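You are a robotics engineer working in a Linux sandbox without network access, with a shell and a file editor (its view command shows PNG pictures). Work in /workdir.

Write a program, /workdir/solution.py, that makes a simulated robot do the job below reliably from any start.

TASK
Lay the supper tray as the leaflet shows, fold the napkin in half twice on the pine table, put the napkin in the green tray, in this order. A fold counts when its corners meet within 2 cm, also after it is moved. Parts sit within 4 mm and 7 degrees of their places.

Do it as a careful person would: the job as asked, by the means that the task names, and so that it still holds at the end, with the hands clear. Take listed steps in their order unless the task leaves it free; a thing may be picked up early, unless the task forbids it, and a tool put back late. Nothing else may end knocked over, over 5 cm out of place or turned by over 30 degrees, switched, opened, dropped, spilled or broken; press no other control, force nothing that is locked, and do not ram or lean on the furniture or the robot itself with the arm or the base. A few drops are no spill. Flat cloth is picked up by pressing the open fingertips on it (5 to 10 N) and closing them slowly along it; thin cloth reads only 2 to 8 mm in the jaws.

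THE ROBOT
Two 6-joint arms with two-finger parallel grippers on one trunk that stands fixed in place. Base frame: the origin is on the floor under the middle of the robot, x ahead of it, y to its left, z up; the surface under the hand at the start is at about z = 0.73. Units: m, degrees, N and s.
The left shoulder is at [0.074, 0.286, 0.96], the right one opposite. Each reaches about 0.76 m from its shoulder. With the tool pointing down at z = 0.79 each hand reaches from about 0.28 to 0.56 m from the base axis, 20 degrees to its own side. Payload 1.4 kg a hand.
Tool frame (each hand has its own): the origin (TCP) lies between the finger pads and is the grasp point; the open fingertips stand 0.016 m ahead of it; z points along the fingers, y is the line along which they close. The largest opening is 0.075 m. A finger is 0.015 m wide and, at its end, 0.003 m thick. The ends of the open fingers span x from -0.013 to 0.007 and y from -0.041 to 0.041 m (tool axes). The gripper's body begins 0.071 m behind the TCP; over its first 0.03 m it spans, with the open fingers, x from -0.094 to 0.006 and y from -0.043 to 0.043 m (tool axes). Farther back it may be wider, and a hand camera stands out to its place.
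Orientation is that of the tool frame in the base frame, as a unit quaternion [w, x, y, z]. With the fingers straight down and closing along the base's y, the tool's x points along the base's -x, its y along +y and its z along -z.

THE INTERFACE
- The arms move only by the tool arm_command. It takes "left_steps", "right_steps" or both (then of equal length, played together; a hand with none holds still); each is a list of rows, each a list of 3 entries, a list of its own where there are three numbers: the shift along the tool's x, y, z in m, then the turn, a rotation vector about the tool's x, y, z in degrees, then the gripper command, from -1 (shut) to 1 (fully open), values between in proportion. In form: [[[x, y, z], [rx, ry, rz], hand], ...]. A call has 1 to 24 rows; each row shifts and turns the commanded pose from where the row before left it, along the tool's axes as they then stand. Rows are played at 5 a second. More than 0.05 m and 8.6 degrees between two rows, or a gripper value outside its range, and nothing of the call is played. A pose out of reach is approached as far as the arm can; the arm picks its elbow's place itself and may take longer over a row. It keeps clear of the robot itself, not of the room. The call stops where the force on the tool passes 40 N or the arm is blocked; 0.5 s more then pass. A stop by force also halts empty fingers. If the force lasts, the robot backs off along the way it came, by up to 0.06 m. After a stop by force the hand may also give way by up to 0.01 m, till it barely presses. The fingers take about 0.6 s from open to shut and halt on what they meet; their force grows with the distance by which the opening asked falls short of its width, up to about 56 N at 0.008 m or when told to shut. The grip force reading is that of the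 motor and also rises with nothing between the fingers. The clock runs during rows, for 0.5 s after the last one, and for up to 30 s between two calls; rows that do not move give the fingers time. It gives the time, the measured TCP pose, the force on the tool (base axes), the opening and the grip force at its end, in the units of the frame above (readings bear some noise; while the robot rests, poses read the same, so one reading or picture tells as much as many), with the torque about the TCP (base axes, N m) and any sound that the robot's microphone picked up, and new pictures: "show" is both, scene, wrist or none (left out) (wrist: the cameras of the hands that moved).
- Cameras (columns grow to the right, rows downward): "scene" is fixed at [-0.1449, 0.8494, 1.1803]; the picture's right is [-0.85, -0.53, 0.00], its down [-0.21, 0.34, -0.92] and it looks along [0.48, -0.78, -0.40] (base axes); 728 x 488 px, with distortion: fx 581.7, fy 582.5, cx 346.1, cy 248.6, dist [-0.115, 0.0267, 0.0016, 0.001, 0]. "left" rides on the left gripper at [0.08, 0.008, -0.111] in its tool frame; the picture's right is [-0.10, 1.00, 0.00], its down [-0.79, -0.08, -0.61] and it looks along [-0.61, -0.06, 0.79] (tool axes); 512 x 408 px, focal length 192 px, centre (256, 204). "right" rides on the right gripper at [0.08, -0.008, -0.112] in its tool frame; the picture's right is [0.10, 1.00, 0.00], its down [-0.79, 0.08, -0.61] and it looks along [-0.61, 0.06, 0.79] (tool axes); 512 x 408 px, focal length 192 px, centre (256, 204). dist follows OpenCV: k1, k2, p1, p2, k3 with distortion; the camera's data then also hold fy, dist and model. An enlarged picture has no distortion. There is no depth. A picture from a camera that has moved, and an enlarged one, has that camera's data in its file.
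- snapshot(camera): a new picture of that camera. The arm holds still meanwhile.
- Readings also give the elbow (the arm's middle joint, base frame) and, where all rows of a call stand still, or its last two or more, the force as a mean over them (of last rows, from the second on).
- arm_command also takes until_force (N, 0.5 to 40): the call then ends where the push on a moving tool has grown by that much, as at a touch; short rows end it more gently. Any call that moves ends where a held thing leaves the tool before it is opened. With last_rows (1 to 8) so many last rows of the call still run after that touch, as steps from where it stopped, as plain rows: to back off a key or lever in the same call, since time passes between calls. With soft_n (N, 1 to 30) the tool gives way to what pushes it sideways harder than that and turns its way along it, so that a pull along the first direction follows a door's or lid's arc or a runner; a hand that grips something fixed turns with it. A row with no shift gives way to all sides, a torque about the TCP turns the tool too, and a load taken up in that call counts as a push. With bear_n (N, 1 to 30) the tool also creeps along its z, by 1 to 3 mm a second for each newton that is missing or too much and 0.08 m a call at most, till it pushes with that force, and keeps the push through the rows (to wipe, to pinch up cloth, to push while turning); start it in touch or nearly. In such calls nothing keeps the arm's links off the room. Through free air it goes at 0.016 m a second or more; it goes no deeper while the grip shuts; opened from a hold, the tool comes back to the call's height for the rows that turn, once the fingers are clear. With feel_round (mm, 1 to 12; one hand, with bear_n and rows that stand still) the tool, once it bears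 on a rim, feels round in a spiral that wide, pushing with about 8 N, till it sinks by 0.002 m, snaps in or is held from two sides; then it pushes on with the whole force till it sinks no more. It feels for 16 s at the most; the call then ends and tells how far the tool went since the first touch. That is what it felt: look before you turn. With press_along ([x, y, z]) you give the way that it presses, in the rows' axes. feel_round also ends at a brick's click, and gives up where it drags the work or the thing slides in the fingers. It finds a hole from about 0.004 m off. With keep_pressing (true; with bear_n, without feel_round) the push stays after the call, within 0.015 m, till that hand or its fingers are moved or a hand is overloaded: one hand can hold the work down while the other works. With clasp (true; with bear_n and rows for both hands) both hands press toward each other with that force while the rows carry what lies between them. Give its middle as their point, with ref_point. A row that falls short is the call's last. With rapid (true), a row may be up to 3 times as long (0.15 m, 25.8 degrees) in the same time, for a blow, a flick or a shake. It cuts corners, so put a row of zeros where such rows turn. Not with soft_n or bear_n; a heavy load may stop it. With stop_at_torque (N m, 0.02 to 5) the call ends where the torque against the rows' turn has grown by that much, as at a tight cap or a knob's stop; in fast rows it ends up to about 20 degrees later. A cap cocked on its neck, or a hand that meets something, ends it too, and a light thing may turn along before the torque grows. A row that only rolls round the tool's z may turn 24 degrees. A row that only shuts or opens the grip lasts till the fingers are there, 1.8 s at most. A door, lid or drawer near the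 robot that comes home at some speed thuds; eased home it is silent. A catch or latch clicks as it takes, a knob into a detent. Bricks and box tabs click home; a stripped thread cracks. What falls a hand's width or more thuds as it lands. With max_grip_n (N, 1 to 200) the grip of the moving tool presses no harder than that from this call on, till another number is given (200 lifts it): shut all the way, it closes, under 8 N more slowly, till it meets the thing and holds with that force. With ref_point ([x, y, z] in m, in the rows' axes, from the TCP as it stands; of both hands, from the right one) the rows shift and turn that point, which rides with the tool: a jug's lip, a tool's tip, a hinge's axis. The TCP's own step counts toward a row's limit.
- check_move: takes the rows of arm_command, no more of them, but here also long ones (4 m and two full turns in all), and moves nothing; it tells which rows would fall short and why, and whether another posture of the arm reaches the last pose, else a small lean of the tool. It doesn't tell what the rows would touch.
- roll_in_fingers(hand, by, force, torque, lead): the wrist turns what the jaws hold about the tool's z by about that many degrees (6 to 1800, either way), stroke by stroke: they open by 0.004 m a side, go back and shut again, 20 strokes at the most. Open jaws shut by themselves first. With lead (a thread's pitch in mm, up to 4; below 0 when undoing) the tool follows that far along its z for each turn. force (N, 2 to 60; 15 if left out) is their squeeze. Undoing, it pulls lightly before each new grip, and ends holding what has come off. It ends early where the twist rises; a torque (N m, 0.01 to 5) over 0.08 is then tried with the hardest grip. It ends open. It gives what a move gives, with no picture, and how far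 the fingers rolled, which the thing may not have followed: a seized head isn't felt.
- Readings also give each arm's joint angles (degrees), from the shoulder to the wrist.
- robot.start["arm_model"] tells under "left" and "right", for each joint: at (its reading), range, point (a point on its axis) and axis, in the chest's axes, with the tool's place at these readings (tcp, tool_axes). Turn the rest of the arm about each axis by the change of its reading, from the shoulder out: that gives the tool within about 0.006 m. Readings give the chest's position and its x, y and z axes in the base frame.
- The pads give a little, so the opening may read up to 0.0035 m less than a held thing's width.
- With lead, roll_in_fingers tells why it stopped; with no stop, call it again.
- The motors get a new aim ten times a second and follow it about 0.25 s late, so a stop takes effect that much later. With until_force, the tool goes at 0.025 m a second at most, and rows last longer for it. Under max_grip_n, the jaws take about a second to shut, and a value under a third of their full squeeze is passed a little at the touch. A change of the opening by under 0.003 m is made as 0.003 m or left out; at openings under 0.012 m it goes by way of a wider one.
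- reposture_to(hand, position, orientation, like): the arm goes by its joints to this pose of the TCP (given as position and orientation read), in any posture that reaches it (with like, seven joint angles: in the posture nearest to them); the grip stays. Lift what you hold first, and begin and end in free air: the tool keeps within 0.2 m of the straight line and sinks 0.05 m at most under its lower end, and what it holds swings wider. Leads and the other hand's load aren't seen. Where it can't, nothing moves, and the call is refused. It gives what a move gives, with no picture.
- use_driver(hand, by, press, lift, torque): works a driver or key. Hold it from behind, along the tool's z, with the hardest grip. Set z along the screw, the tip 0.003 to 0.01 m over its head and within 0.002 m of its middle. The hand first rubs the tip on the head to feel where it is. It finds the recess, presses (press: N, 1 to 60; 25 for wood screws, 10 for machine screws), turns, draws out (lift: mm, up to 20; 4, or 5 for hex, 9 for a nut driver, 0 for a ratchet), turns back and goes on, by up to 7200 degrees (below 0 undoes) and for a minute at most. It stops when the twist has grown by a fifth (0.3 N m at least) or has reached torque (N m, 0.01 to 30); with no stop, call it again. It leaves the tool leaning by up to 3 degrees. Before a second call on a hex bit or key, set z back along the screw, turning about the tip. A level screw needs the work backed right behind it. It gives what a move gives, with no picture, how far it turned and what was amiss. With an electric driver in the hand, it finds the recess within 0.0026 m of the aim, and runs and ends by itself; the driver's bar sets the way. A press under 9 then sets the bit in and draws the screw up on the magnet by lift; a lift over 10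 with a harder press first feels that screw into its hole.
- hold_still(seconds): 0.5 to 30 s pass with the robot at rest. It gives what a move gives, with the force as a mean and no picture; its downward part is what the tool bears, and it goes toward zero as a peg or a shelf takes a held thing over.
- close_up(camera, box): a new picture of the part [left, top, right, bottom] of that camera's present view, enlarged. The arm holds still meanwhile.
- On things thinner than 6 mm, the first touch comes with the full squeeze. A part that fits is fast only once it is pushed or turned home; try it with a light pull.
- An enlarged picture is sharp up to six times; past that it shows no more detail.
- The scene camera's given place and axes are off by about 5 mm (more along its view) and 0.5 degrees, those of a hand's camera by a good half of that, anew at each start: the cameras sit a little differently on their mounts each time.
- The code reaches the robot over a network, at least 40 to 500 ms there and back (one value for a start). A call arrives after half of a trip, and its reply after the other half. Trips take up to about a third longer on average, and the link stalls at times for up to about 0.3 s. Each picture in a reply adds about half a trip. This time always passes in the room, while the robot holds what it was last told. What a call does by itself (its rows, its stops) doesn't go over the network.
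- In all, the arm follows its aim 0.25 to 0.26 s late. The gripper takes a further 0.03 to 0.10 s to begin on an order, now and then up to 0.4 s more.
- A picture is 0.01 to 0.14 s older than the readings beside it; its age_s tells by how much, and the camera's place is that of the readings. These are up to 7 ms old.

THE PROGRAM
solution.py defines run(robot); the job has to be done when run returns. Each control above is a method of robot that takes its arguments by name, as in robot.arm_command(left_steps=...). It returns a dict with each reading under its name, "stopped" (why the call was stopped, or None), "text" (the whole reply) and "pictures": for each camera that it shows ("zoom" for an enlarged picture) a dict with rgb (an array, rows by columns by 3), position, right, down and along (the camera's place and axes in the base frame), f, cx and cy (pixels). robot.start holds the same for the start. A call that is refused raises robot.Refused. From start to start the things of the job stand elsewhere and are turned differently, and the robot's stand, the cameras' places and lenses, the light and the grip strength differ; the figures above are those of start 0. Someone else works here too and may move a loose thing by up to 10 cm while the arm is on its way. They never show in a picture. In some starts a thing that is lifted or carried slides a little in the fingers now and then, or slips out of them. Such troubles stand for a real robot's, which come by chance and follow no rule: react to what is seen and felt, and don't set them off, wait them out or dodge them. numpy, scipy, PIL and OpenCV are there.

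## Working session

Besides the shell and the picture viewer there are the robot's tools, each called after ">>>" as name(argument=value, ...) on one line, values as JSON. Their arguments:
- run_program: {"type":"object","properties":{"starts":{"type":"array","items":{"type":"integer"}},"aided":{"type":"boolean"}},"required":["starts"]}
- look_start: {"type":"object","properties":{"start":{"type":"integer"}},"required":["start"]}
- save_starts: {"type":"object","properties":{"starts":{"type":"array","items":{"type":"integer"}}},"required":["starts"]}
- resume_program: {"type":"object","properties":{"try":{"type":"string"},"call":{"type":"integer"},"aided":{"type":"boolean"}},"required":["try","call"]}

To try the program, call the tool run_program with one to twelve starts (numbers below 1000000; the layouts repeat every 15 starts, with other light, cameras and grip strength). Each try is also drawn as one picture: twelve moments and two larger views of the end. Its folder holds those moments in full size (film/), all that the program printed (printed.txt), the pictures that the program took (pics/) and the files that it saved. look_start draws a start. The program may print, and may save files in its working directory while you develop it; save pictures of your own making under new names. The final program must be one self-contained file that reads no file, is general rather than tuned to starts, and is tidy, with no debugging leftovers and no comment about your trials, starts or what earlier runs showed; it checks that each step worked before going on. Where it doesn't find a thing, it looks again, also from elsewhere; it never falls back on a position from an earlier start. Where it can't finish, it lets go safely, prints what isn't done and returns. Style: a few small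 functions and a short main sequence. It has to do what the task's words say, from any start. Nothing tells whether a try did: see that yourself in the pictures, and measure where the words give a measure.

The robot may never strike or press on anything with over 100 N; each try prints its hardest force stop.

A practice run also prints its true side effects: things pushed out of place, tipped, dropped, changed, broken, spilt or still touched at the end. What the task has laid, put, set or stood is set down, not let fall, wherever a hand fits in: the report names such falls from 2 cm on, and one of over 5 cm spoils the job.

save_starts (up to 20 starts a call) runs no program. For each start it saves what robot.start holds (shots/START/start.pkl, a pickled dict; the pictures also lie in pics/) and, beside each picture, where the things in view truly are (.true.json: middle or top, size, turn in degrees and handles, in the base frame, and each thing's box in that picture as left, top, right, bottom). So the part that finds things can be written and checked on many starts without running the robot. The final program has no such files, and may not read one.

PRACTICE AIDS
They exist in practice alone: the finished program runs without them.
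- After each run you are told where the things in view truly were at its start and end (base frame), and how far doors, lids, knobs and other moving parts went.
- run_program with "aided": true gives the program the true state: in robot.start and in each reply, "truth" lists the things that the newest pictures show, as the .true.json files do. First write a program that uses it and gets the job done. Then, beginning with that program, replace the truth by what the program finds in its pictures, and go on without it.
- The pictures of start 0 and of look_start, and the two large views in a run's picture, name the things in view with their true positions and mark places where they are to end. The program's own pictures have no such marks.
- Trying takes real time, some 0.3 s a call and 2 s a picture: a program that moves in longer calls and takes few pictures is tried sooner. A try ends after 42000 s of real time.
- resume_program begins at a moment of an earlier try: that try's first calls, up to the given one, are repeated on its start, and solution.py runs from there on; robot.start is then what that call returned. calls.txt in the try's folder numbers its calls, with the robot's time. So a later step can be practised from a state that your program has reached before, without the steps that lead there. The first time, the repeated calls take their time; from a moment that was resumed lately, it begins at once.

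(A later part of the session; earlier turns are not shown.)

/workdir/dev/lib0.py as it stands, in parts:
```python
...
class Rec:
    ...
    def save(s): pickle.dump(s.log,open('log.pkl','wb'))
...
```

```bash
cd /workdir; ls runs | tail -15; ls runs/124_start677 runs/124_start677/pics | head -60; cat runs/124_start677/printed.txt; cat src/f_finding.py
```

```text
123_start655
123_start662
123_start670
124_start675
124_start676
124_start677
124_start678
124_start679
124_start680
124_start681
124_start682
124_start683
124_start684
124_start685
124_start686
runs/124_start677:
calls.txt
film
film.png
pics
printed.txt
solution.py

runs/124_start677/pics:
000_left.json
000_left.png
000_right.json
000_right.png
000_scene.json
000_scene.png
001_left.json
001_left.png
001_right.json
001_right.png
002_left.json
002_left.png
002_right.json
002_right.png
004_left.json
004_left.png
004_right.json
004_right.png
006_left.json
006_left.png
006_right.json
006_right.png
008_left.json
008_left.png
008_right.json
008_right.png
013_right.json
013_right.png
014_zoom.json
014_zoom.png
015_zoom.json
015_zoom.png
019_right.json
019_right.png
022_right.json
022_right.png
026_right.json
026_right.png
029_right.json
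029_right.png
033_right.json
033_right.png
036_right.json
036_right.png
Not done: laying the tray, the first fold, the second fold, putting the napkin in the green tray (the rice bowl was not found)
# ---------------------------------------------------------------- finding a way

HOVER = 0.05
CLEAR = TABLE + 0.11    # a hand at this height passes over all that stands on the table


@functools.cache
def hand_points(opening):
    """Points all over the hand, in the tool's frame."""
    return np.concatenate([np.linspace(a, b, 5) for piece in gripper_pieces(opening) + WRIST
                           for a, b in itertools.combinations(np.array(piece), 2)])


def box_gaps(estimate, points, names):
    """How far each point stays from the nearest of these boxes."""
    gaps = np.ones(len(points))
    for name in estimate.slots.keys() & names:
        local, box = apply(np.linalg.inv(estimate.where(name)), points), BOXES[name]
        beside = (np.abs(local[:, :2] - np.outer(local[:, 2], (box.slope, 0))) - box.half).max(axis=1)
        gaps = np.minimum(gaps, np.maximum(beside, local[:, 2] - box.height))
    return gaps


def clearance(estimate, points, but=None):
    """How far the points stay from the wall, the leaflet and the vessels."""
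    gaps = [points[:, 1].min() - estimate.get("wall")[0], box_gaps(estimate, points, ["leaflet"]).min()]
    for name in VESSELS.keys() & estimate.slots.keys() - {but}:
        x, y, z = (points - estimate.get(name)[:3]).T
        gaps.append(np.maximum(np.hypot(x, y) - VESSELS[name].radius, z - VESSELS[name].height).min())
    return min(gaps)


def plan_way(arm, begin, end, points, heights, load=None):
    """The lowest, and then the straightest, way on which these points of the tool pass the other things."""
    def gap(frame):
        return clearance(arm.estimate, apply(frame, points), load)

    way = (end - begin)[:3, 3]
    halfway = arm.tool((arm.joints_for(begin)[0] + arm.joints_for(end)[0]) / 2)[:3, :3]
    asides = sorted(np.arange(-6, 7) * 0.02, key=abs)
    usable = functools.cache(lambda up: allowed(arm, [shifted(frame, up * UP) for frame in (begin, end)], arm.opening))
    for height, aside, share in itertools.product(heights, asides, (0.5, 0.25, 0.75)):
        if aside and not usable(height):
            continue
        bend = pose(begin[:3, 3] + share * way + aside * unit(np.cross(UP, way)), halfway)
        if load:
            bend[:3, :3] = advanced(begin, share * difference(begin, end))[:3, :3]
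        path = [shifted(frame, height * UP) for frame in (begin, bend, end)]
        needed = min(0.012, gap(path[0]) - 0.002, gap(path[2]) - 0.002)
        if all(gap(advanced(a, part * difference(a, b))) > needed for a, b in zip(path, path[1:])
               for part in np.linspace(0, 1, 9)) and allowed(arm, path, arm.opening):
            TRACE("way", height, share, round(aside, 2), round(needed, 3))  # DEV
            return path
    raise Failed("there is no free way for the hand")


def travel(arm, target, opening):
    """Take the empty hand up, across and down to a pose."""
    begin, end = (shifted(frame, max(0, CLEAR - frame[2, 3]) * UP) for frame in (arm.tool(), target))
    if arm.room(begin) < 3:
        begin = arm.nearer(begin, 0.025)
    path = plan_way(arm, begin, end, hand_points(max(opening, arm.opening)), (0, -0.02, -0.035))
    move({arm: path + [target] * (not np.allclose(path[-1], target))}, opening=opening)


def overlook(arm, point, distance=0.32):
    """A pose from which the hand's camera has the point in the middle of its free view."""
    yaw = yaw_of(point - arm.chain.points[0])
    sight = arm.mount[:3, 3] + distance * np.array([-0.2, 0, 0.98])
    targets = [pose(point - pointing(yaw, tilt) @ sight, pointing(yaw, tilt)) for tilt in range(-10, 46, 5)]
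    return max(targets, key=lambda target: min(arm.room(target), 25))


# ---------------------------------------------------------------- finding the tableware

# How uncertain the place and the turn of a thing are.
STANDING = [0.02, 0.02, 0.0005, 0.01, 0.01, 1e-4]
PERCHED = [0.01, 0.01, 0.003, 0.08, 0.08, 1e-4]
LYING = [0.02, 0.02, 0.001, 0.015, 1e-4, 0.1]
HELD = [0.003, 0.003, 0.003, 0.03, 0.03, 0.03]
# Places to look at, in the tray's frame.
SEARCHED = [(0.17, 0, 0), (0.29, 0, 0), (0, 0.27, 0), (0, 0.38, 0), (0.2, 0.15, 0), (0, 0.15, 0), (0, 0, 0)]


def place_of(estimate, name):
    return estimate.where("tray") @ pose(PLACES[name])


def within_reach(arm):
    return np.linalg.norm(GRID - arm.chain.points[0, :2], axis=2) < 0.72


def spot_vessel(view, name):
    """The place with the best round rim of the right size and colour."""
    vessel = VESSELS[name]
    masks = from_above(view, TABLE + vessel.height)
    dx, dy = np.gradient(cv2.GaussianBlur(np.log(masks["rgb"] + 10), (0, 0), 0.8), axis=(0, 1))
    grain = np.sum((dx + 1j * dy) ** 2, axis=2) / (np.sum(dx ** 2 + dy ** 2, axis=2) + 0.003) * masks["seen"]
    cells = np.add.outer(np.arange(-30, 31), 1j * np.arange(-30, 31)) * CELL
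    ring = np.exp(-((np.abs(cells) - vessel.radius) / CELL) ** 2)
    roundness = signal.fftconvolve(grain, ring * np.exp(-2j * np.angle(cells)) / ring.sum(), "same").real
    colour, napkin = (cv2.GaussianBlur(np.float32(masks[key]), (0, 0), 0.7 * vessel.radius / CELL)
                      for key in (vessel.colour, "blue"))
    score = roundness * np.minimum(colour / (0.1 if vessel.colour == "navy" else 0.3), 1)
    score *= (napkin < 0.2) & within_reach(view.arm)
    cell = np.unravel_index(score.argmax(), score.shape)
    TRACE("spot", name, round(score[cell], 2), round(colour[cell], 2), GRID[cell])  # DEV
    return flat_pose(*GRID[cell]) if score[cell] > 0.35 else None


def spot_stick(view, name):
    """The pose of the best pale line, other than the one that the other chopstick makes."""
    estimate, height = view.arm.estimate, TABLE + STAND_TOP + STICK_THICK / 2
    masks = from_above(view, height)
    pale = np.log(masks["rgb"].min(axis=2) + 10)
    ridge = masks["seen"] & (cv2.morphologyEx(pale, cv2.MORPH_TOPHAT, np.ones((7, 7))) > 0.16)
    ridge &= within_reach(view.arm) & ~ndimage.binary_closing(masks["blue"], iterations=5)
    for other in set(STICKS) & estimate.slots.keys() - {name}:
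        local = np.abs((GRID - estimate.get(other)[:2]) @ estimate.where(other)[:2, :2])
        ridge &= (local[..., 0] > 0.007) | (local[..., 1] > STICK_HALF + 0.01)
    ground = masks["wood"] | masks["brown"] | masks["red"] | masks["blue"]
    score, x, y, yaw = best_match(ridge, ground, masks["seen"], [rectangle(0.002, STICK_HALF)], range(-50, 51, 2))
    TRACE("spot", name, np.round([score, x, y, yaw], 3))  # DEV
    if score < 0.3:
        return None
    across, along = np.meshgrid(np.arange(-5, 6) * CELL, np.arange(-70, 71) * CELL)
    band = apply(flat_pose(x, y, height, yaw), np.dstack([across, along, 0 * along]))
    ridge, brown, red, seen = (sample(mask, (band[..., 1::-1] - GRID[0, 0, ::-1]) / CELL) > 0.5
                               for mask in (ridge, masks["brown"], masks["red"], masks["seen"]))
    # The thick end is where the line begins; what shows beside the line tells what it lies on.
    end = 8 + np.correlate(ridge[:, 4:7].any(axis=1), np.r_[np.full(8, -2.0), np.ones(24)])[:70].argmax()
    if not seen[end - 4, 5]:
        return None
    rails = brown[end:end + 52].any() and brown[end + 52:end + 105].any()
    on_rests = abs(apply(np.linalg.inv(estimate.where("tray")), (x, y, 0))[0] - REST[1][0]) < 0.017
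    support = (REST_TOP if on_rests else TRAY_FLOOR) if red[end:].mean() > 0.2 else STAND_TOP if rails else 0
    end = view.on_plane(view.pixels(band[end, 5:6]), TABLE + support + STICK_THICK / 2)[0]
    return flat_pose(*end, yaw) @ pose((0, STICK_HALF, 0))


def look(arm, reply=None):
    """The reply's picture, or else a new one; the trays in it tell the arm's present errors."""
    view = View(arm, reply["pictures"][arm.hand]) if reply else glance(arm)
    view.trays = [name for name in TRAYS if fit(view, name, 0.007, 0.45)]
    return view


def measure(arm, name, frame, least=0.77):
    """Find a thing close to where it is expected, in an enlarged picture; in the fingers it may have slid down."""
    estimate = arm.estimate
    view = glance(arm, np.concatenate([apply(frame, BODIES[name] + margin) for margin in circle(0.018, 4)]))
    sideways = holding(arm) or view.camera()[2, 3] < apply(frame, BODIES[name])[:, 2].max() + 0.025
    outlines = STICK_OUTLINES if name in STICKS else [side_edges(name) if sideways else EDGES[name]]
    if name in STICKS:
        sigma, reach = (HELD, 0.004) if holding(arm) else (LYING, 0.006)
        guesses = [(reach, 0)] + [(0.006, along * frame[:3, 1]) for along in (0.008, -0.008, 0.016, -0.016)]
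    elif holding(arm):
        sigma, guesses = HELD, [(0.004, 0), (0.008, 0), (0.008, -0.01 * UP), (0.008, -0.018 * UP)]
    else:
        on_tray = box_gaps(estimate, frame[None, :3, 3], ["tray"])[0] < 0.02
        sigma, guesses = PERCHED if on_tray else STANDING, [(0.008, 0), (0.004, 0)]
    for (reach, offset), edges in itertools.product(guesses, outlines):
        estimate.put(name, shifted(frame, offset), sigma)
        if name in VESSELS and fit(view, name, reach, least, edges=edges):
            return True
        if (name in STICKS and fit(view, name, reach, 0.75, edges=edges + 4 * edges[2:3])
                and fit(view, name, 0.002, 0.8, edges=4 * edges[2:3])):
            return True
    estimate.put(name, frame, sigma)
    return False


def find(view, name):
    """Search the whole view for a piece of tableware; chopsticks side by side on their rests hide each other."""
    arm = view.arm
    frames = [spot_vessel(view, name)] if name in VESSELS else [spot_stick(view, name), place_of(arm.estimate, name)]
    return any(measure(arm, name, frame) for frame in frames if frame is not None)


def search(arm, names):
    """Look where the things were seen last, and then from elsewhere, till they are found."""
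    estimate, missing = arm.estimate, list(names)
    tray = estimate.where("tray")
    points = [estimate.get(name)[:3] - 0.04 * LEFT * (name not in VESSELS)
              for name in names + ["stand"] * (names[0] in STICKS) if name in estimate.slots]
    for x, y, _ in points + list(apply(tray, SEARCHED if names[0] in VESSELS else SEARCHED[2:])):
        travel(arm, overlook(arm, np.array([max(x, 0.28), max(y, tray[1, 3] - 0.03), TABLE])), WIDE)
        view = look(arm)
        missing = [name for name in missing if not find(view, name)]
        if not missing:
            return
    raise Failed(f"the {missing[0]} was not found")
```

View /workdir/runs/124_start677/film.png

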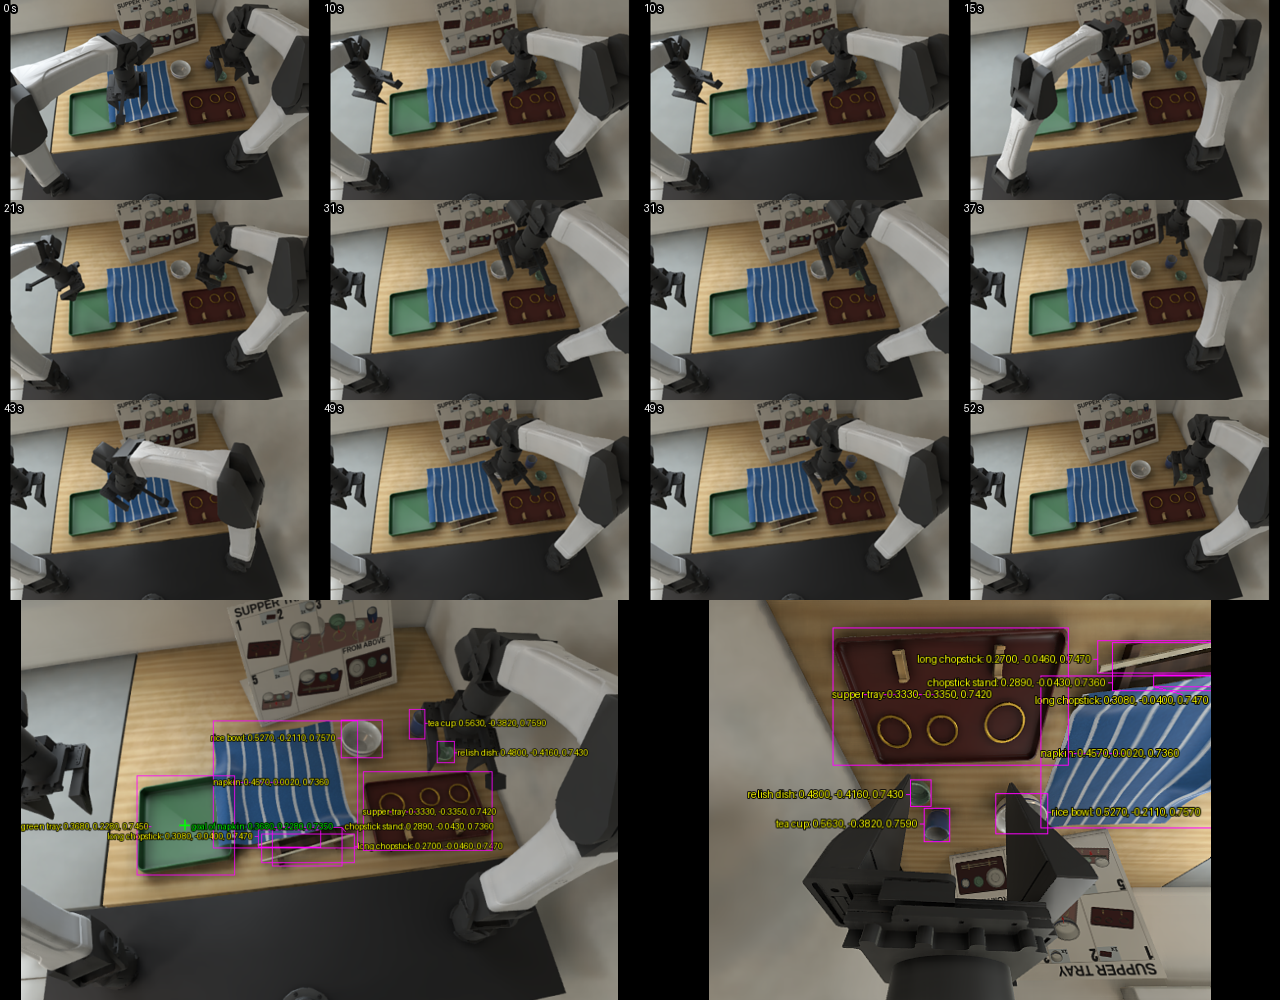

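```bash
cd /workdir; cat runs/124_start677/calls.txt | cut -c1-160; cat src/c_seeing.py; cat src/k_main.py
```

```text
1 4.7 s arm_command
2 9.8 s arm_command
3 15.5 s arm_command
4 21.1 s arm_command
5 25.8 s arm_command
6 31.1 s arm_command
7 31.3 s check_move
8 33.8 s arm_command
9 34.0 s snapshot
10 34.5 s close_up
11 34.9 s close_up
12 35.2 s check_move
13 36.9 s arm_command
14 37.0 s snapshot
15 37.5 s check_move
16 40.7 s arm_command
17 40.9 s snapshot
18 41.4 s check_move
19 43.1 s arm_command
20 43.2 s snapshot
21 43.7 s check_move
22 46.6 s arm_command
23 46.7 s snapshot
24 47.1 s check_move
25 49.2 s arm_command
26 49.4 s snapshot
27 49.9 s check_move
28 52.0 s arm_command
29 52.1 s snapshot
# ---------------------------------------------------------------- seeing

class Arm:
    """One arm with the estimate of its errors."""

    # Joint offsets, shift of the base, shift of the tool, shift and turn of the camera.
    SIGMA = np.r_[np.radians([0.5, 1, 1, 4, 3, 4]), [0.02] * 3, [0.006] * 3, [0.003] * 3, [0.005] * 3]
    # What those leave unexplained; it changes as the joints move.
    SLACK = np.array([0.0012] * 3 + [0.004] * 3)

    def __init__(self, robot, hand, estimate):
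        start = robot.start
        self.robot, self.hand, self.estimate, self.slack = robot, hand, estimate, hand + " slack"
        self.chain = Chain(start["arm_model"][hand], np.array(start["chest position"]))
        self.joints, self.side = self.chain.home, 1 if hand == "left" else -1
        estimate.reset(hand, 0.0, self.SIGMA)
        estimate.reset(self.slack, 0.0, self.SLACK)
        self.read(start)
        self.aim, self.asked, self.load = self.reading, self.opening, 0.0
        self.mount = np.linalg.inv(self.reading) @ camera_reading(start["pictures"][hand])
        self.gains = colour_gains(start["pictures"][hand]["rgb"])
        self.anchor()

    def anchor(self):
        """Take in that the fingertips lie within some millimetres of their reading."""
        def residuals(mean):
            return (self.tool(mean=mean) - self.reading)[:3, 3] / 0.007
        self.estimate.update(residuals, [self.hand], 9)

    def read(self, reply):
        w, x, y, z = reply[self.hand + "_orientation"]
        self.opening = reply[self.hand + "_opening"]
        self.force = np.array(reply.get(self.hand + "_mean force", reply[self.hand + "_force"]))
        self.follow(pose(reply[self.hand + "_position"], Rotation.from_quat([x, y, z, w]).as_matrix()))

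    def follow(self, reading):
        joints = self.chain.inverse(reading, self.joints)[0]
        kept = np.exp(-np.linalg.norm(joints - self.joints))
        self.estimate.fade(self.slack, kept, self.SLACK * np.sqrt(1 - kept ** 2))
        self.reading, self.joints = reading, joints

    def tool(self, joints=None, mean=None):
        errors, slack = self.estimate.get(self.hand, mean), self.estimate.get(self.slack, mean)
        frame = self.chain.forward((self.joints if joints is None else joints) + errors[:6])[0]
        return pose(apply(frame, errors[9:12]) + errors[6:9] + slack[:3], turn(slack[3:]) @ frame[:3, :3])

    def camera_in_tool(self, mean=None):
        errors = self.estimate.get(self.hand, mean)
        return pose(self.mount[:3, 3] + errors[12:15], turn(errors[15:]) @ self.mount[:3, :3])

    def joints_for(self, target):
        """The joint readings at which the tool truly has this pose, and the distance left over."""
        errors, slack = self.estimate.get(self.hand), self.estimate.get(self.slack)
        rotation = turn(-slack[3:]) @ target[:3, :3]
        position = target[:3, 3] - slack[:3] - errors[6:9] - rotation @ errors[9:12]
        joints, miss = self.chain.inverse(pose(position, rotation), self.chain.home)
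        return joints - errors[:6], miss

    def reading_for(self, target):
        joints = self.joints_for(target)[0]
        return self.chain.forward(joints)[0] @ np.linalg.inv(self.tool(joints)) @ target

    def bend(self, joints):
        """The elbow's angle, less a margin for how far the wrist truly lies from where it reads."""
        shift = np.r_[self.estimate.get(self.hand)[6:9], 0, 0, 0]
        change = np.linalg.pinv(self.chain.forward(joints)[1])[2] @ shift
        return joints[2] + min(0.75 * change, -0.5 * change)

    def room(self, target):
        """Degrees left to the nearest joint limit, or to a stretched elbow; below 0 out of reach."""
        joints, miss = self.joints_for(target)
        if miss > 1e-3:
            return -90.0
        low, high = self.chain.limits.T
        return np.degrees(min(*(joints - low), *(high - joints), 2 * (self.bend(joints) - STRETCHED)))

    def nearer(self, target, by):
        return shifted(target, by * unit((self.chain.points[0] - target[:3, 3]) * (1, 1, 0)))

    def check_reach(self, target):
        if self.room(target) < 0 and self.room(self.nearer(target, 0.012)) < 0:
            raise Failed("a pose is out of reach")

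    def drawn_in(self, reading):
        """This reading, or one nearer to the shoulder if it would stretch the elbow."""
        for _ in range(20):
            if self.bend(self.chain.inverse(reading, self.joints)[0]) > STRETCHED - 0.02:
                break
            reading = self.nearer(reading, 0.004)
        return reading


def camera_reading(picture):
    axes = np.c_[picture["right"], picture["down"], picture["along"]]
    return pose(picture["position"], turn(turn_of(axes)))


def hues(rgb):
    """How far each pixel tends to yellow rather than blue, and to red rather than green."""
    r, g, b = np.moveaxis(np.log(rgb + 6), -1, 0)
    return g - b, r - 1.45 * g + 0.45 * b


def colour_gains(rgb):
    """The gains that take a camera's colour cast and dimness out of a picture of the pine table."""
    rgb, gains = cv2.blur(np.float32(rgb), (3, 3)), np.ones(3)
    for _ in range(3):
        warm, tint = hues(rgb * gains)
        woody = (rgb[..., 0] > 45) & (rgb[..., 0] < 250) & (np.abs(tint - PINE_TINT) < 0.17) & (warm > 0.25)
        if woody.mean() > 0.02:
            excess = np.median(warm[woody]) - PINE_WARMTH
            gains *= np.exp([PINE_TINT - np.median(tint[woody]) - 0.45 * excess, 0, excess])
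            gains *= max(1, PINE_LIGHT / np.median(rgb[woody, 1])) / gains[1]
    return np.float32(gains)


class View:
    """A picture from a hand's camera. It is to be used before that hand moves on."""

    def __init__(self, arm, picture):
        arm.follow(camera_reading(picture) @ np.linalg.inv(arm.mount))
        self.arm, self.f, self.centre = arm, picture["f"], np.array([picture["cx"], picture["cy"]]) - 0.5
        self.rgb = cv2.GaussianBlur(picture["rgb"] * arm.gains, (0, 0), 0.7)

    def camera(self, mean=None):
        return self.arm.tool(mean=mean) @ self.arm.camera_in_tool(mean)

    def pixels(self, points, camera=None):
        local = apply(np.linalg.inv(self.camera() if camera is None else camera), points)
        return self.f * local[..., :2] / np.maximum(local[..., 2:], 1e-3) + self.centre

    def on_plane(self, pixels, z):
        camera = self.camera()
        rays = np.c_[(pixels - self.centre) / self.f, np.ones(len(pixels))] @ camera[:3, :3].T
        return camera[:3, 3] + rays * (z - camera[2, 3]) / np.minimum(rays[:, 2:], -1e-3)

    def open_pixels(self):
        """1 where the hand's own gripper doesn't hide the room."""
        mask = np.ones(self.rgb.shape[:2], np.float32)
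        for piece in gripper_pieces(self.arm.opening):
            blot(mask, self.pixels(piece, self.arm.camera_in_tool()), self.f / 50)
        return mask

    def colours(self):
        """Masks of the colours that tell the things apart."""
        warm, tint = hues(self.rgb)
        lit = self.rgb.max(axis=2) > 30
        woody = lit & (np.abs(tint) < 0.13) & (warm > 0.25)
        wood = np.median(warm[woody]) if woody.mean() > 0.05 else PINE_WARMTH
        blue = ndimage.binary_opening(lit & (warm < wood - 0.52) & (tint < -0.16))
        return {
            "red": lit & (tint > 0.25),
            "brown": (tint > 0.14) & (warm > 0.1),
            "green": lit & (tint < -0.16) & (warm > -0.04),
            "blue": blue,
            "cloth": lit & (warm < wood - 0.45) & (self.rgb[..., 2] > 1.18 * self.rgb[..., 0]),
            "pale": lit & (warm < wood - 0.28) & (tint > -0.2),
            "navy": (warm < wood - 0.48) & ~ndimage.binary_dilation(blue, iterations=4),
            "wood": woody & (warm > wood - 0.14),
            "white": (np.abs(tint) < 0.1) & (warm > -0.1) & (warm < wood - 0.2) & (self.rgb[..., 1] > 70),
        }


def blot(mask, pixels, border):
    """Clear the mask inside the hull of these pixels, and along it."""
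    outline = cv2.convexHull(np.int32(pixels.round()))
    cv2.fillConvexPoly(mask, outline, 0)
    cv2.polylines(mask, [outline], True, 0, int(border))


def sample(image, pixels):
    pixels = np.float32(np.clip(pixels, -9999, 9999))
    return cv2.remap(np.float32(image), pixels[..., 0], pixels[..., 1], cv2.INTER_LINEAR)


def find_edge(view, edge, camera, reach, clear):
    """Search across an edge for its step in colour: its points in view, their pixels, normals, success.

    The camera's pose is given in the frame of the thing.
    """
    points, directions, shown = edge.seen_from(camera)
    pixels, rows = view.pixels(points, camera), np.arange(len(points))
    along = unit(view.pixels(points + 1e-4 * directions, camera) - pixels)
    normals = along[:, ::-1] * [-1, 1]
    scale = view.f / np.linalg.norm(points - camera[:3, 3], axis=1)
    offsets = np.outer(np.maximum(reach * scale, 2.5), np.linspace(-1.25, 1.25, 51))
    lines = pixels[:, None] + offsets[..., None] * normals[:, None]
    profile = np.mean([sample(view.rgb, lines + aside * along[:, None]) for aside in (-1.5, 0, 1.5)], axis=0)
    spacing = np.median(offsets[:, 1] - offsets[:, 0])
    blur = max(1.0, 0.8 / spacing)
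    drop = -ndimage.gaussian_filter1d(CONTRAST[edge.colour](*np.moveaxis(profile, -1, 0)), blur, order=1)
    drop *= 2.5 * blur / (profile.mean(axis=(1, 2))[:, None] + 20)
    merit = drop * np.exp(-np.linspace(-1, 1, 51) ** 2)
    peaks = (merit == ndimage.maximum_filter1d(merit, 5)) & (drop > 0.04)
    best = 5 + np.argmax((merit * peaks)[:, 5:-5], axis=1)
    found = peaks[rows, best]
    free = sample(clear, lines) > 0.99
    seen = free[:, 20:31].all(axis=1) & shown
    found &= free[rows, best - 4] & free[rows, best + 4]
    return [a[seen] for a in (points, lines[rows, best], normals / np.hypot(1, 0.0008 * scale)[:, None], found)]


def unhidden(view, name):
    """1 where neither the gripper nor a vessel hides this thing."""
    estimate, clear = view.arm.estimate, view.open_pixels()

    def distance(thing):
        return np.linalg.norm(estimate.get(thing)[:2] - view.camera()[:2, 3])

    for other in VESSELS.keys() & estimate.slots.keys() - {name}:
        outline = view.pixels(apply(estimate.where(other), BODIES[other]))
        if np.abs(outline).max() < 1e4 and (name not in VESSELS or distance(other) < distance(name) + 0.03):
            blot(clear, outline, view.f / 30)
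    return clear


def fit(view, name, reach=0.005, least=0.55, mean=None, edges=None):
    """Lay a thing's edges on the picture; if enough of them match, update its pose and the arm's errors."""
    estimate, clear = view.arm.estimate, unhidden(view, name)
    mean = estimate.mean if mean is None else mean

    def residuals(values):
        expected = view.pixels(apply(estimate.where(name, values), points[found]), view.camera(values))
        return np.sum((expected - pixels[found]) * normals[found], axis=1)

    for width in [*np.geomspace(reach, 0.0015, 2 + int(reach / 0.004)), 0.0015]:
        camera = np.linalg.inv(estimate.where(name, mean)) @ view.camera(mean)
        parts = [find_edge(view, edge, camera, width, clear) for edge in edges or EDGES[name]]
        points, pixels, normals, found = map(np.concatenate, zip(*parts))
        if found.sum() < 12:
            return False
        mean, cov = estimate.solve(residuals, [view.arm.hand, view.arm.slack, name], mean, max(0.8, width / 0.003))
    matched = np.sum(np.abs(residuals(mean)) < 1.0)
    TRACE("fit", view, name, mean, points, pixels, found, matched, residuals(mean))  # DEV
    if matched < max(12, least * len(found)):
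        return False
    estimate.mean, estimate.cov = mean, cov
    return True


def fit_fingers(view):
    """Correct the camera's place on the hand by where the ends of the open fingers show."""
    arm = view.arm
    ends = [(FINGER_END + [0, arm.opening / 2, 0]) * [1, side, 1] for side in (1, -1)]
    slopes = np.gradient(cv2.GaussianBlur(np.log(view.rgb + 10), (0, 0), view.f / 400), axis=(1, 0))
    shifts = np.array(list(itertools.product(np.linspace(-0.07, 0.07, 85) * view.f, repeat=2)))
    seen = []
    for end in ends:
        corners = view.pixels(end, arm.camera_in_tool())
        outline = np.concatenate([np.linspace(a, b, count, endpoint=False)
                                  for a, b, count in zip(corners, corners[1:], (24, 4, 12, 12))])
        along, lines = unit(np.diff(outline, axis=0)), outline[:-1] + shifts[:, None]
        step = sample(slopes[0], lines) * along[:, 1:] - sample(slopes[1], lines) * along[:, :1]
        seen.append(corners[2] + shifts[np.sqrt(np.linalg.norm(step, axis=2)).sum(axis=1).argmax()])

    def residuals(mean):
        expected = view.pixels([end[2] for end in ends], arm.camera_in_tool(mean))
        return np.ravel(expected - seen) / (0.003 * view.f)

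    arm.estimate.update(residuals, [arm.hand], 6)
    TRACE("fingers", np.round(residuals(arm.estimate.mean), 1))  # DEV


# The table seen from above, as a grid of cells.
CELL = 0.002
GRID = np.stack(np.meshgrid(np.arange(0.1, 0.9, CELL), np.arange(-0.7, 0.6, CELL), indexing="ij"), axis=-1)


def from_above(view, z=TABLE):
    """The colour masks laid on the level plane at z; under "seen", where the view reaches."""
    pixels = view.pixels(np.dstack([GRID, np.full(GRID.shape[:2], z)]))
    seen = sample(view.open_pixels(), pixels) > 0.99
    masks = {name: seen & (sample(mask, pixels) > 0.5) for name, mask in view.colours().items()}
    masks["cloth"] &= sample(unhidden(view, "napkin"), pixels) > 0.99
    return {"seen": seen, "rgb": sample(view.rgb, pixels), **masks}


def stencil(outlines, yaw, margin):
    """Grid masks of some convex outlines turned by yaw, and of a band round them."""
    size = int((np.linalg.norm(np.concatenate(outlines), axis=1).max() + margin) / CELL) + 2
    inside = np.zeros((2 * size + 1, 2 * size + 1), np.uint8)
    for outline in outlines:
        cells = outline[:, :2] @ flat_pose(0, 0, 0, yaw)[:2, :2].T / CELL + size
        cv2.fillConvexPoly(inside, np.int32(cells[:, ::-1].round()), 1)
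    distance = cv2.distanceTransform(1 - inside, cv2.DIST_L2, 3) * CELL
    return np.float32(inside), np.float32((distance > 0.4 * margin) & (distance < margin))


def best_match(mask, around, seen, outlines, yaws=(0,), margin=0.02):
    """Where the outlines are filled by one mask and surrounded by the other: (score, x, y, yaw)."""
    def share(image, kernel):
        total, visible = (cv2.filter2D(np.float32(a), -1, kernel, borderType=cv2.BORDER_CONSTANT)
                          for a in (image & seen, seen))
        return total / np.maximum(visible, 0.6 * kernel.sum())

    matches = []
    for yaw in yaws:
        inside, band = stencil(outlines, yaw, margin)
        score = share(mask, inside) * share(around, band)
        score = cv2.GaussianBlur(score, (0, 0), 2)
        cell = np.unravel_index(score.argmax(), score.shape)
        matches.append((score[cell], *GRID[cell], yaw))
    return max(matches)


# ---------------------------------------------------------------- the job

def leave_cloth(arms):
    """Open the fingers and raise the hands that are near the table."""
    rows = {}
    for arm in arms:
        if tip(arm)[2] < CLEAR:
            arm.load, eased = 0.0, advanced(arm.aim, difference(arm.aim, arm.reading) / 2)
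            rows[arm] = [(eased, arm.asked)] + [(shifted(arm.reading, height * UP), max(arm.asked, 0.02))
                                                for height in (0.003, 0.006, 0.02, 0.04, 0.06)]
    if rows:
        play(rows)


def attempt(step, arms):
    """Do a step with the napkin, and try again if it fails."""
    for tries_left in reversed(range(4)):
        try:
            return step(arms)
        except Failed as trouble:
            leave_cloth(arms)
            if not tries_left:
                raise
            print(f"Trying again: {trouble}")


def lay_tray(arms):
    left, right = arms
    move({left: [lookout(0.33, 0.4, 0.93, 0)]})
    search(right, list(VESSELS))
    for name in VESSELS:
        lay(right, name, seen=True)
    travel(right, shifted(right.tool(), HOVER * UP), WIDE)
    expect_napkin(arms, sum(left.estimate.get(name)[:3] for name in TRAYS) / 2 + 0.12 * AHEAD)
    attempt(spread_napkin, arms)    # it may cover a chopstick
    move({left: [shifted(left.tool(), 0.05 * LEFT), lookout(0.33, 0.4, 0.93, 0)]})
    for name in STICKS:
        lay(right, name)
    for tries in range(6):
        square_sticks(right, seen=tries > 0)
        wrong = misplaced(right, min(0.0034 + 0.0002 * tries, 0.004))
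        TRACE("final", right)  # DEV
        if not wrong:
            return
        for name in wrong:
            if tries % 3 == 2 or not in_place(right.estimate, name, 0.0034, across=0.5):
                # Close up, a chopstick is seen at a slant, so part of its offset along its length would come again.
                along = offset_of(right.estimate, name)[1, 3]
                lay(right, name, True, np.clip(-0.6 * along, -0.0025, 0.0025) * (name in STICKS and abs(along) < 0.008))
    raise Failed(f"the {wrong[0]} is not in its place")


def run(robot):
    estimate = Estimate()
    arms = [Arm(robot, hand, estimate) for hand in HANDS]
    TRACE("arms", arms)  # DEV
    undone = ["laying the tray", "the first fold", "the second fold", "putting the napkin in the green tray"]
    try:
        survey(arms)
        lay_tray(arms)
        for step in (fold_across, fold_along, put_away):
            undone.pop(0)
            attempt(step, arms)
    except (Failed, robot.Refused) as trouble:
        print(f"Not done: {', '.join(undone)} ({trouble})")
        TRACE("why")  # DEV
        for arm in arms:
            with contextlib.suppress(robot.Refused):
                let_go(arm)
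```

```bash
cd /workdir; cat dev/e46.py; cat dev/build.py; sed -n 1,80p dev/harness.py 2>/dev/null | head -150; cat src/b_models.py
```

```text
def main(r):
    estimate = Estimate(); arms = [Arm(r, hand, estimate) for hand in HANDS]; TRACE('arms', arms); survey(arms)
    left, right = arms
    move({left: [lookout(0.33, 0.4, 0.93, 0)]})
    search(right, list(VESSELS))
    for name in VESSELS: lay(right, name, seen=True)
    travel(right, shifted(right.tool(), HOVER * UP), WIDE)
    expect_napkin(arms, sum(left.estimate.get(name)[:3] for name in TRAYS) / 2 + 0.12 * AHEAD)
    spread_napkin(arms)
"""build.py final | build.py a.py+b.py+.. [RUN:CALL ...] -> solution.py ; RUN:CALL embeds the state after that call (resume(r) restores it)"""
import sys,glob,pickle,zlib,base64,numpy as np
src=''.join(open(f).read() for f in sorted(glob.glob('/workdir/src/*.py')))
a=sys.argv[1:]
if a==['final']: out=''.join(l for l in src.splitlines(True) if not l.rstrip().endswith('# DEV')).rstrip()+'\n'
else:
    out=src+open('/workdir/dev/head.py').read(); B={}
    for x in a[1:]:
        run,call=x.split(':'); log=pickle.load(open('/workdir/runs/%s/log.pkl'%run.replace('_','_start'),'rb')); call=int(call)
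        s={k:v for k,v in log[0][2].items() if k not in('truth','text')}
        s['pictures']={c:{**p,'rgb':np.zeros_like(p['rgb'])} for c,p in s['pictures'].items()}
        T={}
        for e in log[:call+1]:
            for t in e[2].get('truth') or []: T[t['name']]=t
        r=[e[2] for e in log[:call+1] if 'left_position' in e[2]][-1]
        B[int(run.split('_')[1])]=(list(r['left_position'])+list(r['right_position']),base64.b64encode(zlib.compress(pickle.dumps((s,log[call+1][3],T)))).decode())
    out+='\nBLOBS=%r\n'%B
    if a: out+=''.join(open('/workdir/dev/'+f).read() for f in a[0].split('+'))
compile(out,'solution.py','exec'); open('/workdir/solution.py','w').write(out); print(len(out.splitlines()),'lines')
# ---------------------------------------------------------------- what things look like

class Edge(namedtuple("Edge", "rows outward colour top_only")):
    """The outermost of some rows of points, one under the other; its colour falls off outward.

    With top_only it counts only where the topmost row is outermost.
    """

    def seen_from(self, camera):
        rays = self.rows - camera[:3, 3]
        outermost = np.arctan2(np.sum(rays * self.outward, axis=2), -rays[..., 2]).argmax(axis=0)
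        points = self.rows[outermost, np.arange(len(outermost))]
        return points, np.cross(UP, self.outward), ~(self.top_only & (outermost > 0))


class Silhouette(namedtuple("Silhouette", "body cover colour")):
    """The outline of a convex body, where another one does not cover it."""

    def seen_from(self, camera):
        def flat(points):
            local = apply(np.linalg.inv(camera), points)
            return np.float32(1000 * local[:, :2] / local[:, 2:])

        corners = self.body[cv2.convexHull(flat(self.body), clockwise=True, returnPoints=False).ravel()]
        points = np.concatenate([np.linspace(a, b, 1 + int(np.linalg.norm(b - a) / 0.004), endpoint=False)
                                 for a, b in zip(corners, np.roll(corners, -1, axis=0))])
        ways, cover = np.roll(points, -1, axis=0) - points, cv2.convexHull(flat(self.cover))
        shown = [cv2.pointPolygonTest(cover, point.tolist(), True) < -5 for point in flat(points + ways / 2)]
        return points + ways / 2, unit(ways), np.array(shown)


PINE_WARMTH, PINE_TINT, PINE_LIGHT = 0.39, 0.04, 115
CONTRAST = {
    "red": lambda r, g, b: r - 1.6 * g + 0.45 * b,
    "gold": lambda r, g, b: g - 0.6 * b,
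    "green": lambda r, g, b: (1.5 * g - r - 0.5 * b) * 70 / (g + 60),
    "celadon": lambda r, g, b: 1.6 * g - r,
    "navy": lambda r, g, b: b - r,
    "white": lambda r, g, b: np.minimum(r, b),
}


def lathed(profile):
    return np.concatenate([circle(radius) + z * UP for radius, z in profile])


def round_edge(profile, colour, top_only=False, centre=(0, 0), sense=1):
    return Edge(lathed(profile).reshape(len(profile), -1, 3) + (*centre, 0), sense * circle(1.0), colour, top_only)


def straight_edges(corners, heights, colour, trim, top_only=False):
    """The sides of an anticlockwise polygon, without its corners."""
    corners, edges = np.pad(corners, ((0, 0), (0, 1))), []
    for a, b in zip(corners, np.roll(corners, -1, axis=0)):
        along, count = unit(b - a), max(6, int(np.linalg.norm(b - a) / 0.008))
        rows = np.array([np.linspace(a + trim * along, b - trim * along, count) + z * UP for z in heights])
        edges.append(Edge(rows, np.tile(np.cross(along, UP), (count, 1)), colour, top_only))
    return edges


def rectangle(x, y):
    return np.array([(x, y), (-x, y), (-x, -y), (x, -y)])


TRAY_HALF, TRAY_FLOOR, REST_TOP = (0.085, 0.1375), 0.005, 0.0195
# The ears and the bed of a chopstick rest: their middle along x, half their length, and their height.
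REST = [(-0.07, 0.002, 0.025), (-0.056, 0.012, REST_TOP), (-0.042, 0.002, 0.025)]
GREEN_HALF, GREEN_RIM = 0.105, 0.030
STICK_HALF, STICK_THICK, STAND_TOP = 0.1053, 0.007, 0.0135
NAPKIN, CLOTH = 0.322, 0.0013

# What stands in the hands' way: half its ground plan, its height, and how much it leans back.
Box = namedtuple("Box", "half height slope")
BOXES = {
    "tray": Box(TRAY_HALF, 0.012, 0),
    "green tray": Box((GREEN_HALF, GREEN_HALF), GREEN_RIM, 0),
    "stand": Box((0.032, 0.095), 0.02, 0),
    "leaflet": Box((0.09, 0.21), 0.27, 0.7),
}

# The rim's radius and height, the same for points down the wall, and the radius of the foot.
Vessel = namedtuple("Vessel", "radius height wall foot colour")
VESSELS = {
    "rice bowl": Vessel(0.0497, 0.0545, [(0.0497, 0.0545), (0.043, 0.023)], 0.0243, "white"),
    "relish dish": Vessel(0.0287, 0.0265, [(0.0265, 0.0265), (0.0287, 0.0255), (0.0273, 0.013)], 0.0182, "green"),
    "tea cup": Vessel(0.0267, 0.0575, [(0.0267, 0.0575), (0.0255, 0.02), (0.0248, 0.014)], 0.0201, "navy"),
}
FOOT, RING = 0.006, 0.0043    # the height of the feet, and how far outside them the tray's gold rings run
STICKS = ("first chopstick", "second chopstick")

# The leaflet's steps, as places in the tray's frame: x away from the diner, y to the diner's left.
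PLACES = {
    "rice bowl": (0.0225, 0.078, TRAY_FLOOR),
    "relish dish": (0.030, -0.018, TRAY_FLOOR),
    "tea cup": (0.030, -0.094, TRAY_FLOOR),
    "first chopstick": (-0.061, 0, REST_TOP + STICK_THICK / 2),
    "second chopstick": (-0.05, 0, REST_TOP + STICK_THICK / 2),
}
# The jaws' opening before a thing is taken, while it is held, and to let it go.
OPENINGS = {"rice bowl": (0.03, 0.005, 0.02), "relish dish": (WIDE, 0.057, 0.068),
            "tea cup": (WIDE, 0.053, 0.066), **dict.fromkeys(STICKS, (0.018, 0.006, 0.0095))}

STICK_PLAN = rectangle(0.003, STICK_HALF) * [(0.8, 1), (0.8, 1), (1.17, 1), (1.17, 1)]
# A chopstick's outline, and that of its top alone for when its sides are in the shade. The third edge is the thick end.
STICK_OUTLINES = [straight_edges(STICK_PLAN, heights, "white", 0.001) for heights in ((0.003, -0.003), (0.003,))]
BODIES = {**{name: lathed([*v.wall, (v.foot, 0)]) for name, v in VESSELS.items()},
          **dict.fromkeys(STICKS, np.concatenate([side.rows[0] for side in STICK_OUTLINES[0]]))}
EDGES = {
    # The vessels are known by their rims alone, as their glossy walls mirror what they stand on.
    "rice bowl": [round_edge([VESSELS["rice bowl"][:2]], "white")],
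    "relish dish": [round_edge([VESSELS["relish dish"][:2]], "celadon")],
    "tea cup": [round_edge([(0.0267, 0.0575), (0.0255, 0.013)], "navy", True),
                round_edge([(0.0235, 0.0575)], "navy", sense=-1)],
    "tray": straight_edges(rectangle(*TRAY_HALF), (0.013, 0.004), "red", 0.016)
    + [round_edge([(v.foot + RING + sense * 0.002, z) for z in (0.010, TRAY_FLOOR)], "gold", True,
                  PLACES[name][:2], sense) for name, v in VESSELS.items() for sense in (1, -1)]
    + [side for (x, half, top), y in itertools.product(REST, (-0.06, 0.06))
       for side in straight_edges(rectangle(half, 0.0046) + (x, y), (top, TRAY_FLOOR), "gold", 0.0015, True)[::2]],
    "green tray": straight_edges(rectangle(GREEN_HALF, GREEN_HALF), (GREEN_RIM, 0), "green", 0.02, True),
}


def side_edges(name):
    """Of a vessel that shows from the side, as it does in the hand, all of the outline is used."""
    vessel = VESSELS[name]
    body, foot = (lathed([*part, (vessel.foot, FOOT)]) for part in (vessel.wall, [(vessel.foot, 0)]))
    return [Silhouette(body, foot, vessel.colour), Silhouette(foot, body, vessel.colour), *EDGES[name][1:]]


# Convex pieces of the gripper in the tool's frame; a finger's y counts from its inner face.
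FINGER = [
    [(0.006, 0, TIP), (0.006, 0.003, TIP), (-0.009, 0, TIP), (-0.009, 0.003, TIP),
     (0.006, 0, -0.056), (0.006, 0.022, -0.056), (-0.05, 0, -0.056), (-0.05, 0.022, -0.056)],
    [(-0.009, 0, TIP), (-0.094, 0, -0.05), (-0.094, 0.008, -0.056), (0, 0, -0.056), (0, 0.02, -0.056)],
]
PALM = list(itertools.product((-0.09, 0.006), (-0.05, 0.05), (-0.056, -0.1)))
WRIST = [list(itertools.product((0.0, 0.1), (-0.025, 0.025), (-0.1, -0.135))),
         list(itertools.product((-0.09, 0.0), (-0.045, 0.045), (-0.1, -0.2)))]
FINGER_END = np.array([(0.005, 0.0077, -0.012), (0.006, 0.0027, 0.015), (0.006, 0.0002, TIP),
                       (-0.008, 0.0002, TIP), (-0.02, 0.0002, 0.004)])


def gripper_pieces(opening):
    return [(np.array(piece) + [0, opening / 2, 0]) * [1, side, 1]
            for piece in FINGER for side in (1, -1)] + [np.array(PALM)]
```

```bash
cd /workdir/dev; python3 - <<'E'
from PIL import Image
import glob
fs=['013_right','014_zoom','015_zoom','019_right','022_right','026_right']
ims=[Image.open(f'../runs/124_start677/pics/{f}.png').convert('RGB').resize((512,408)) for f in fs]
m=Image.new('RGB',(1536,816))
for i,im in enumerate(ims): m.paste(im,(i%3*512,i//3*408))
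m.save('m1.jpg',quality=90)
E
```

```text
(no output)
```

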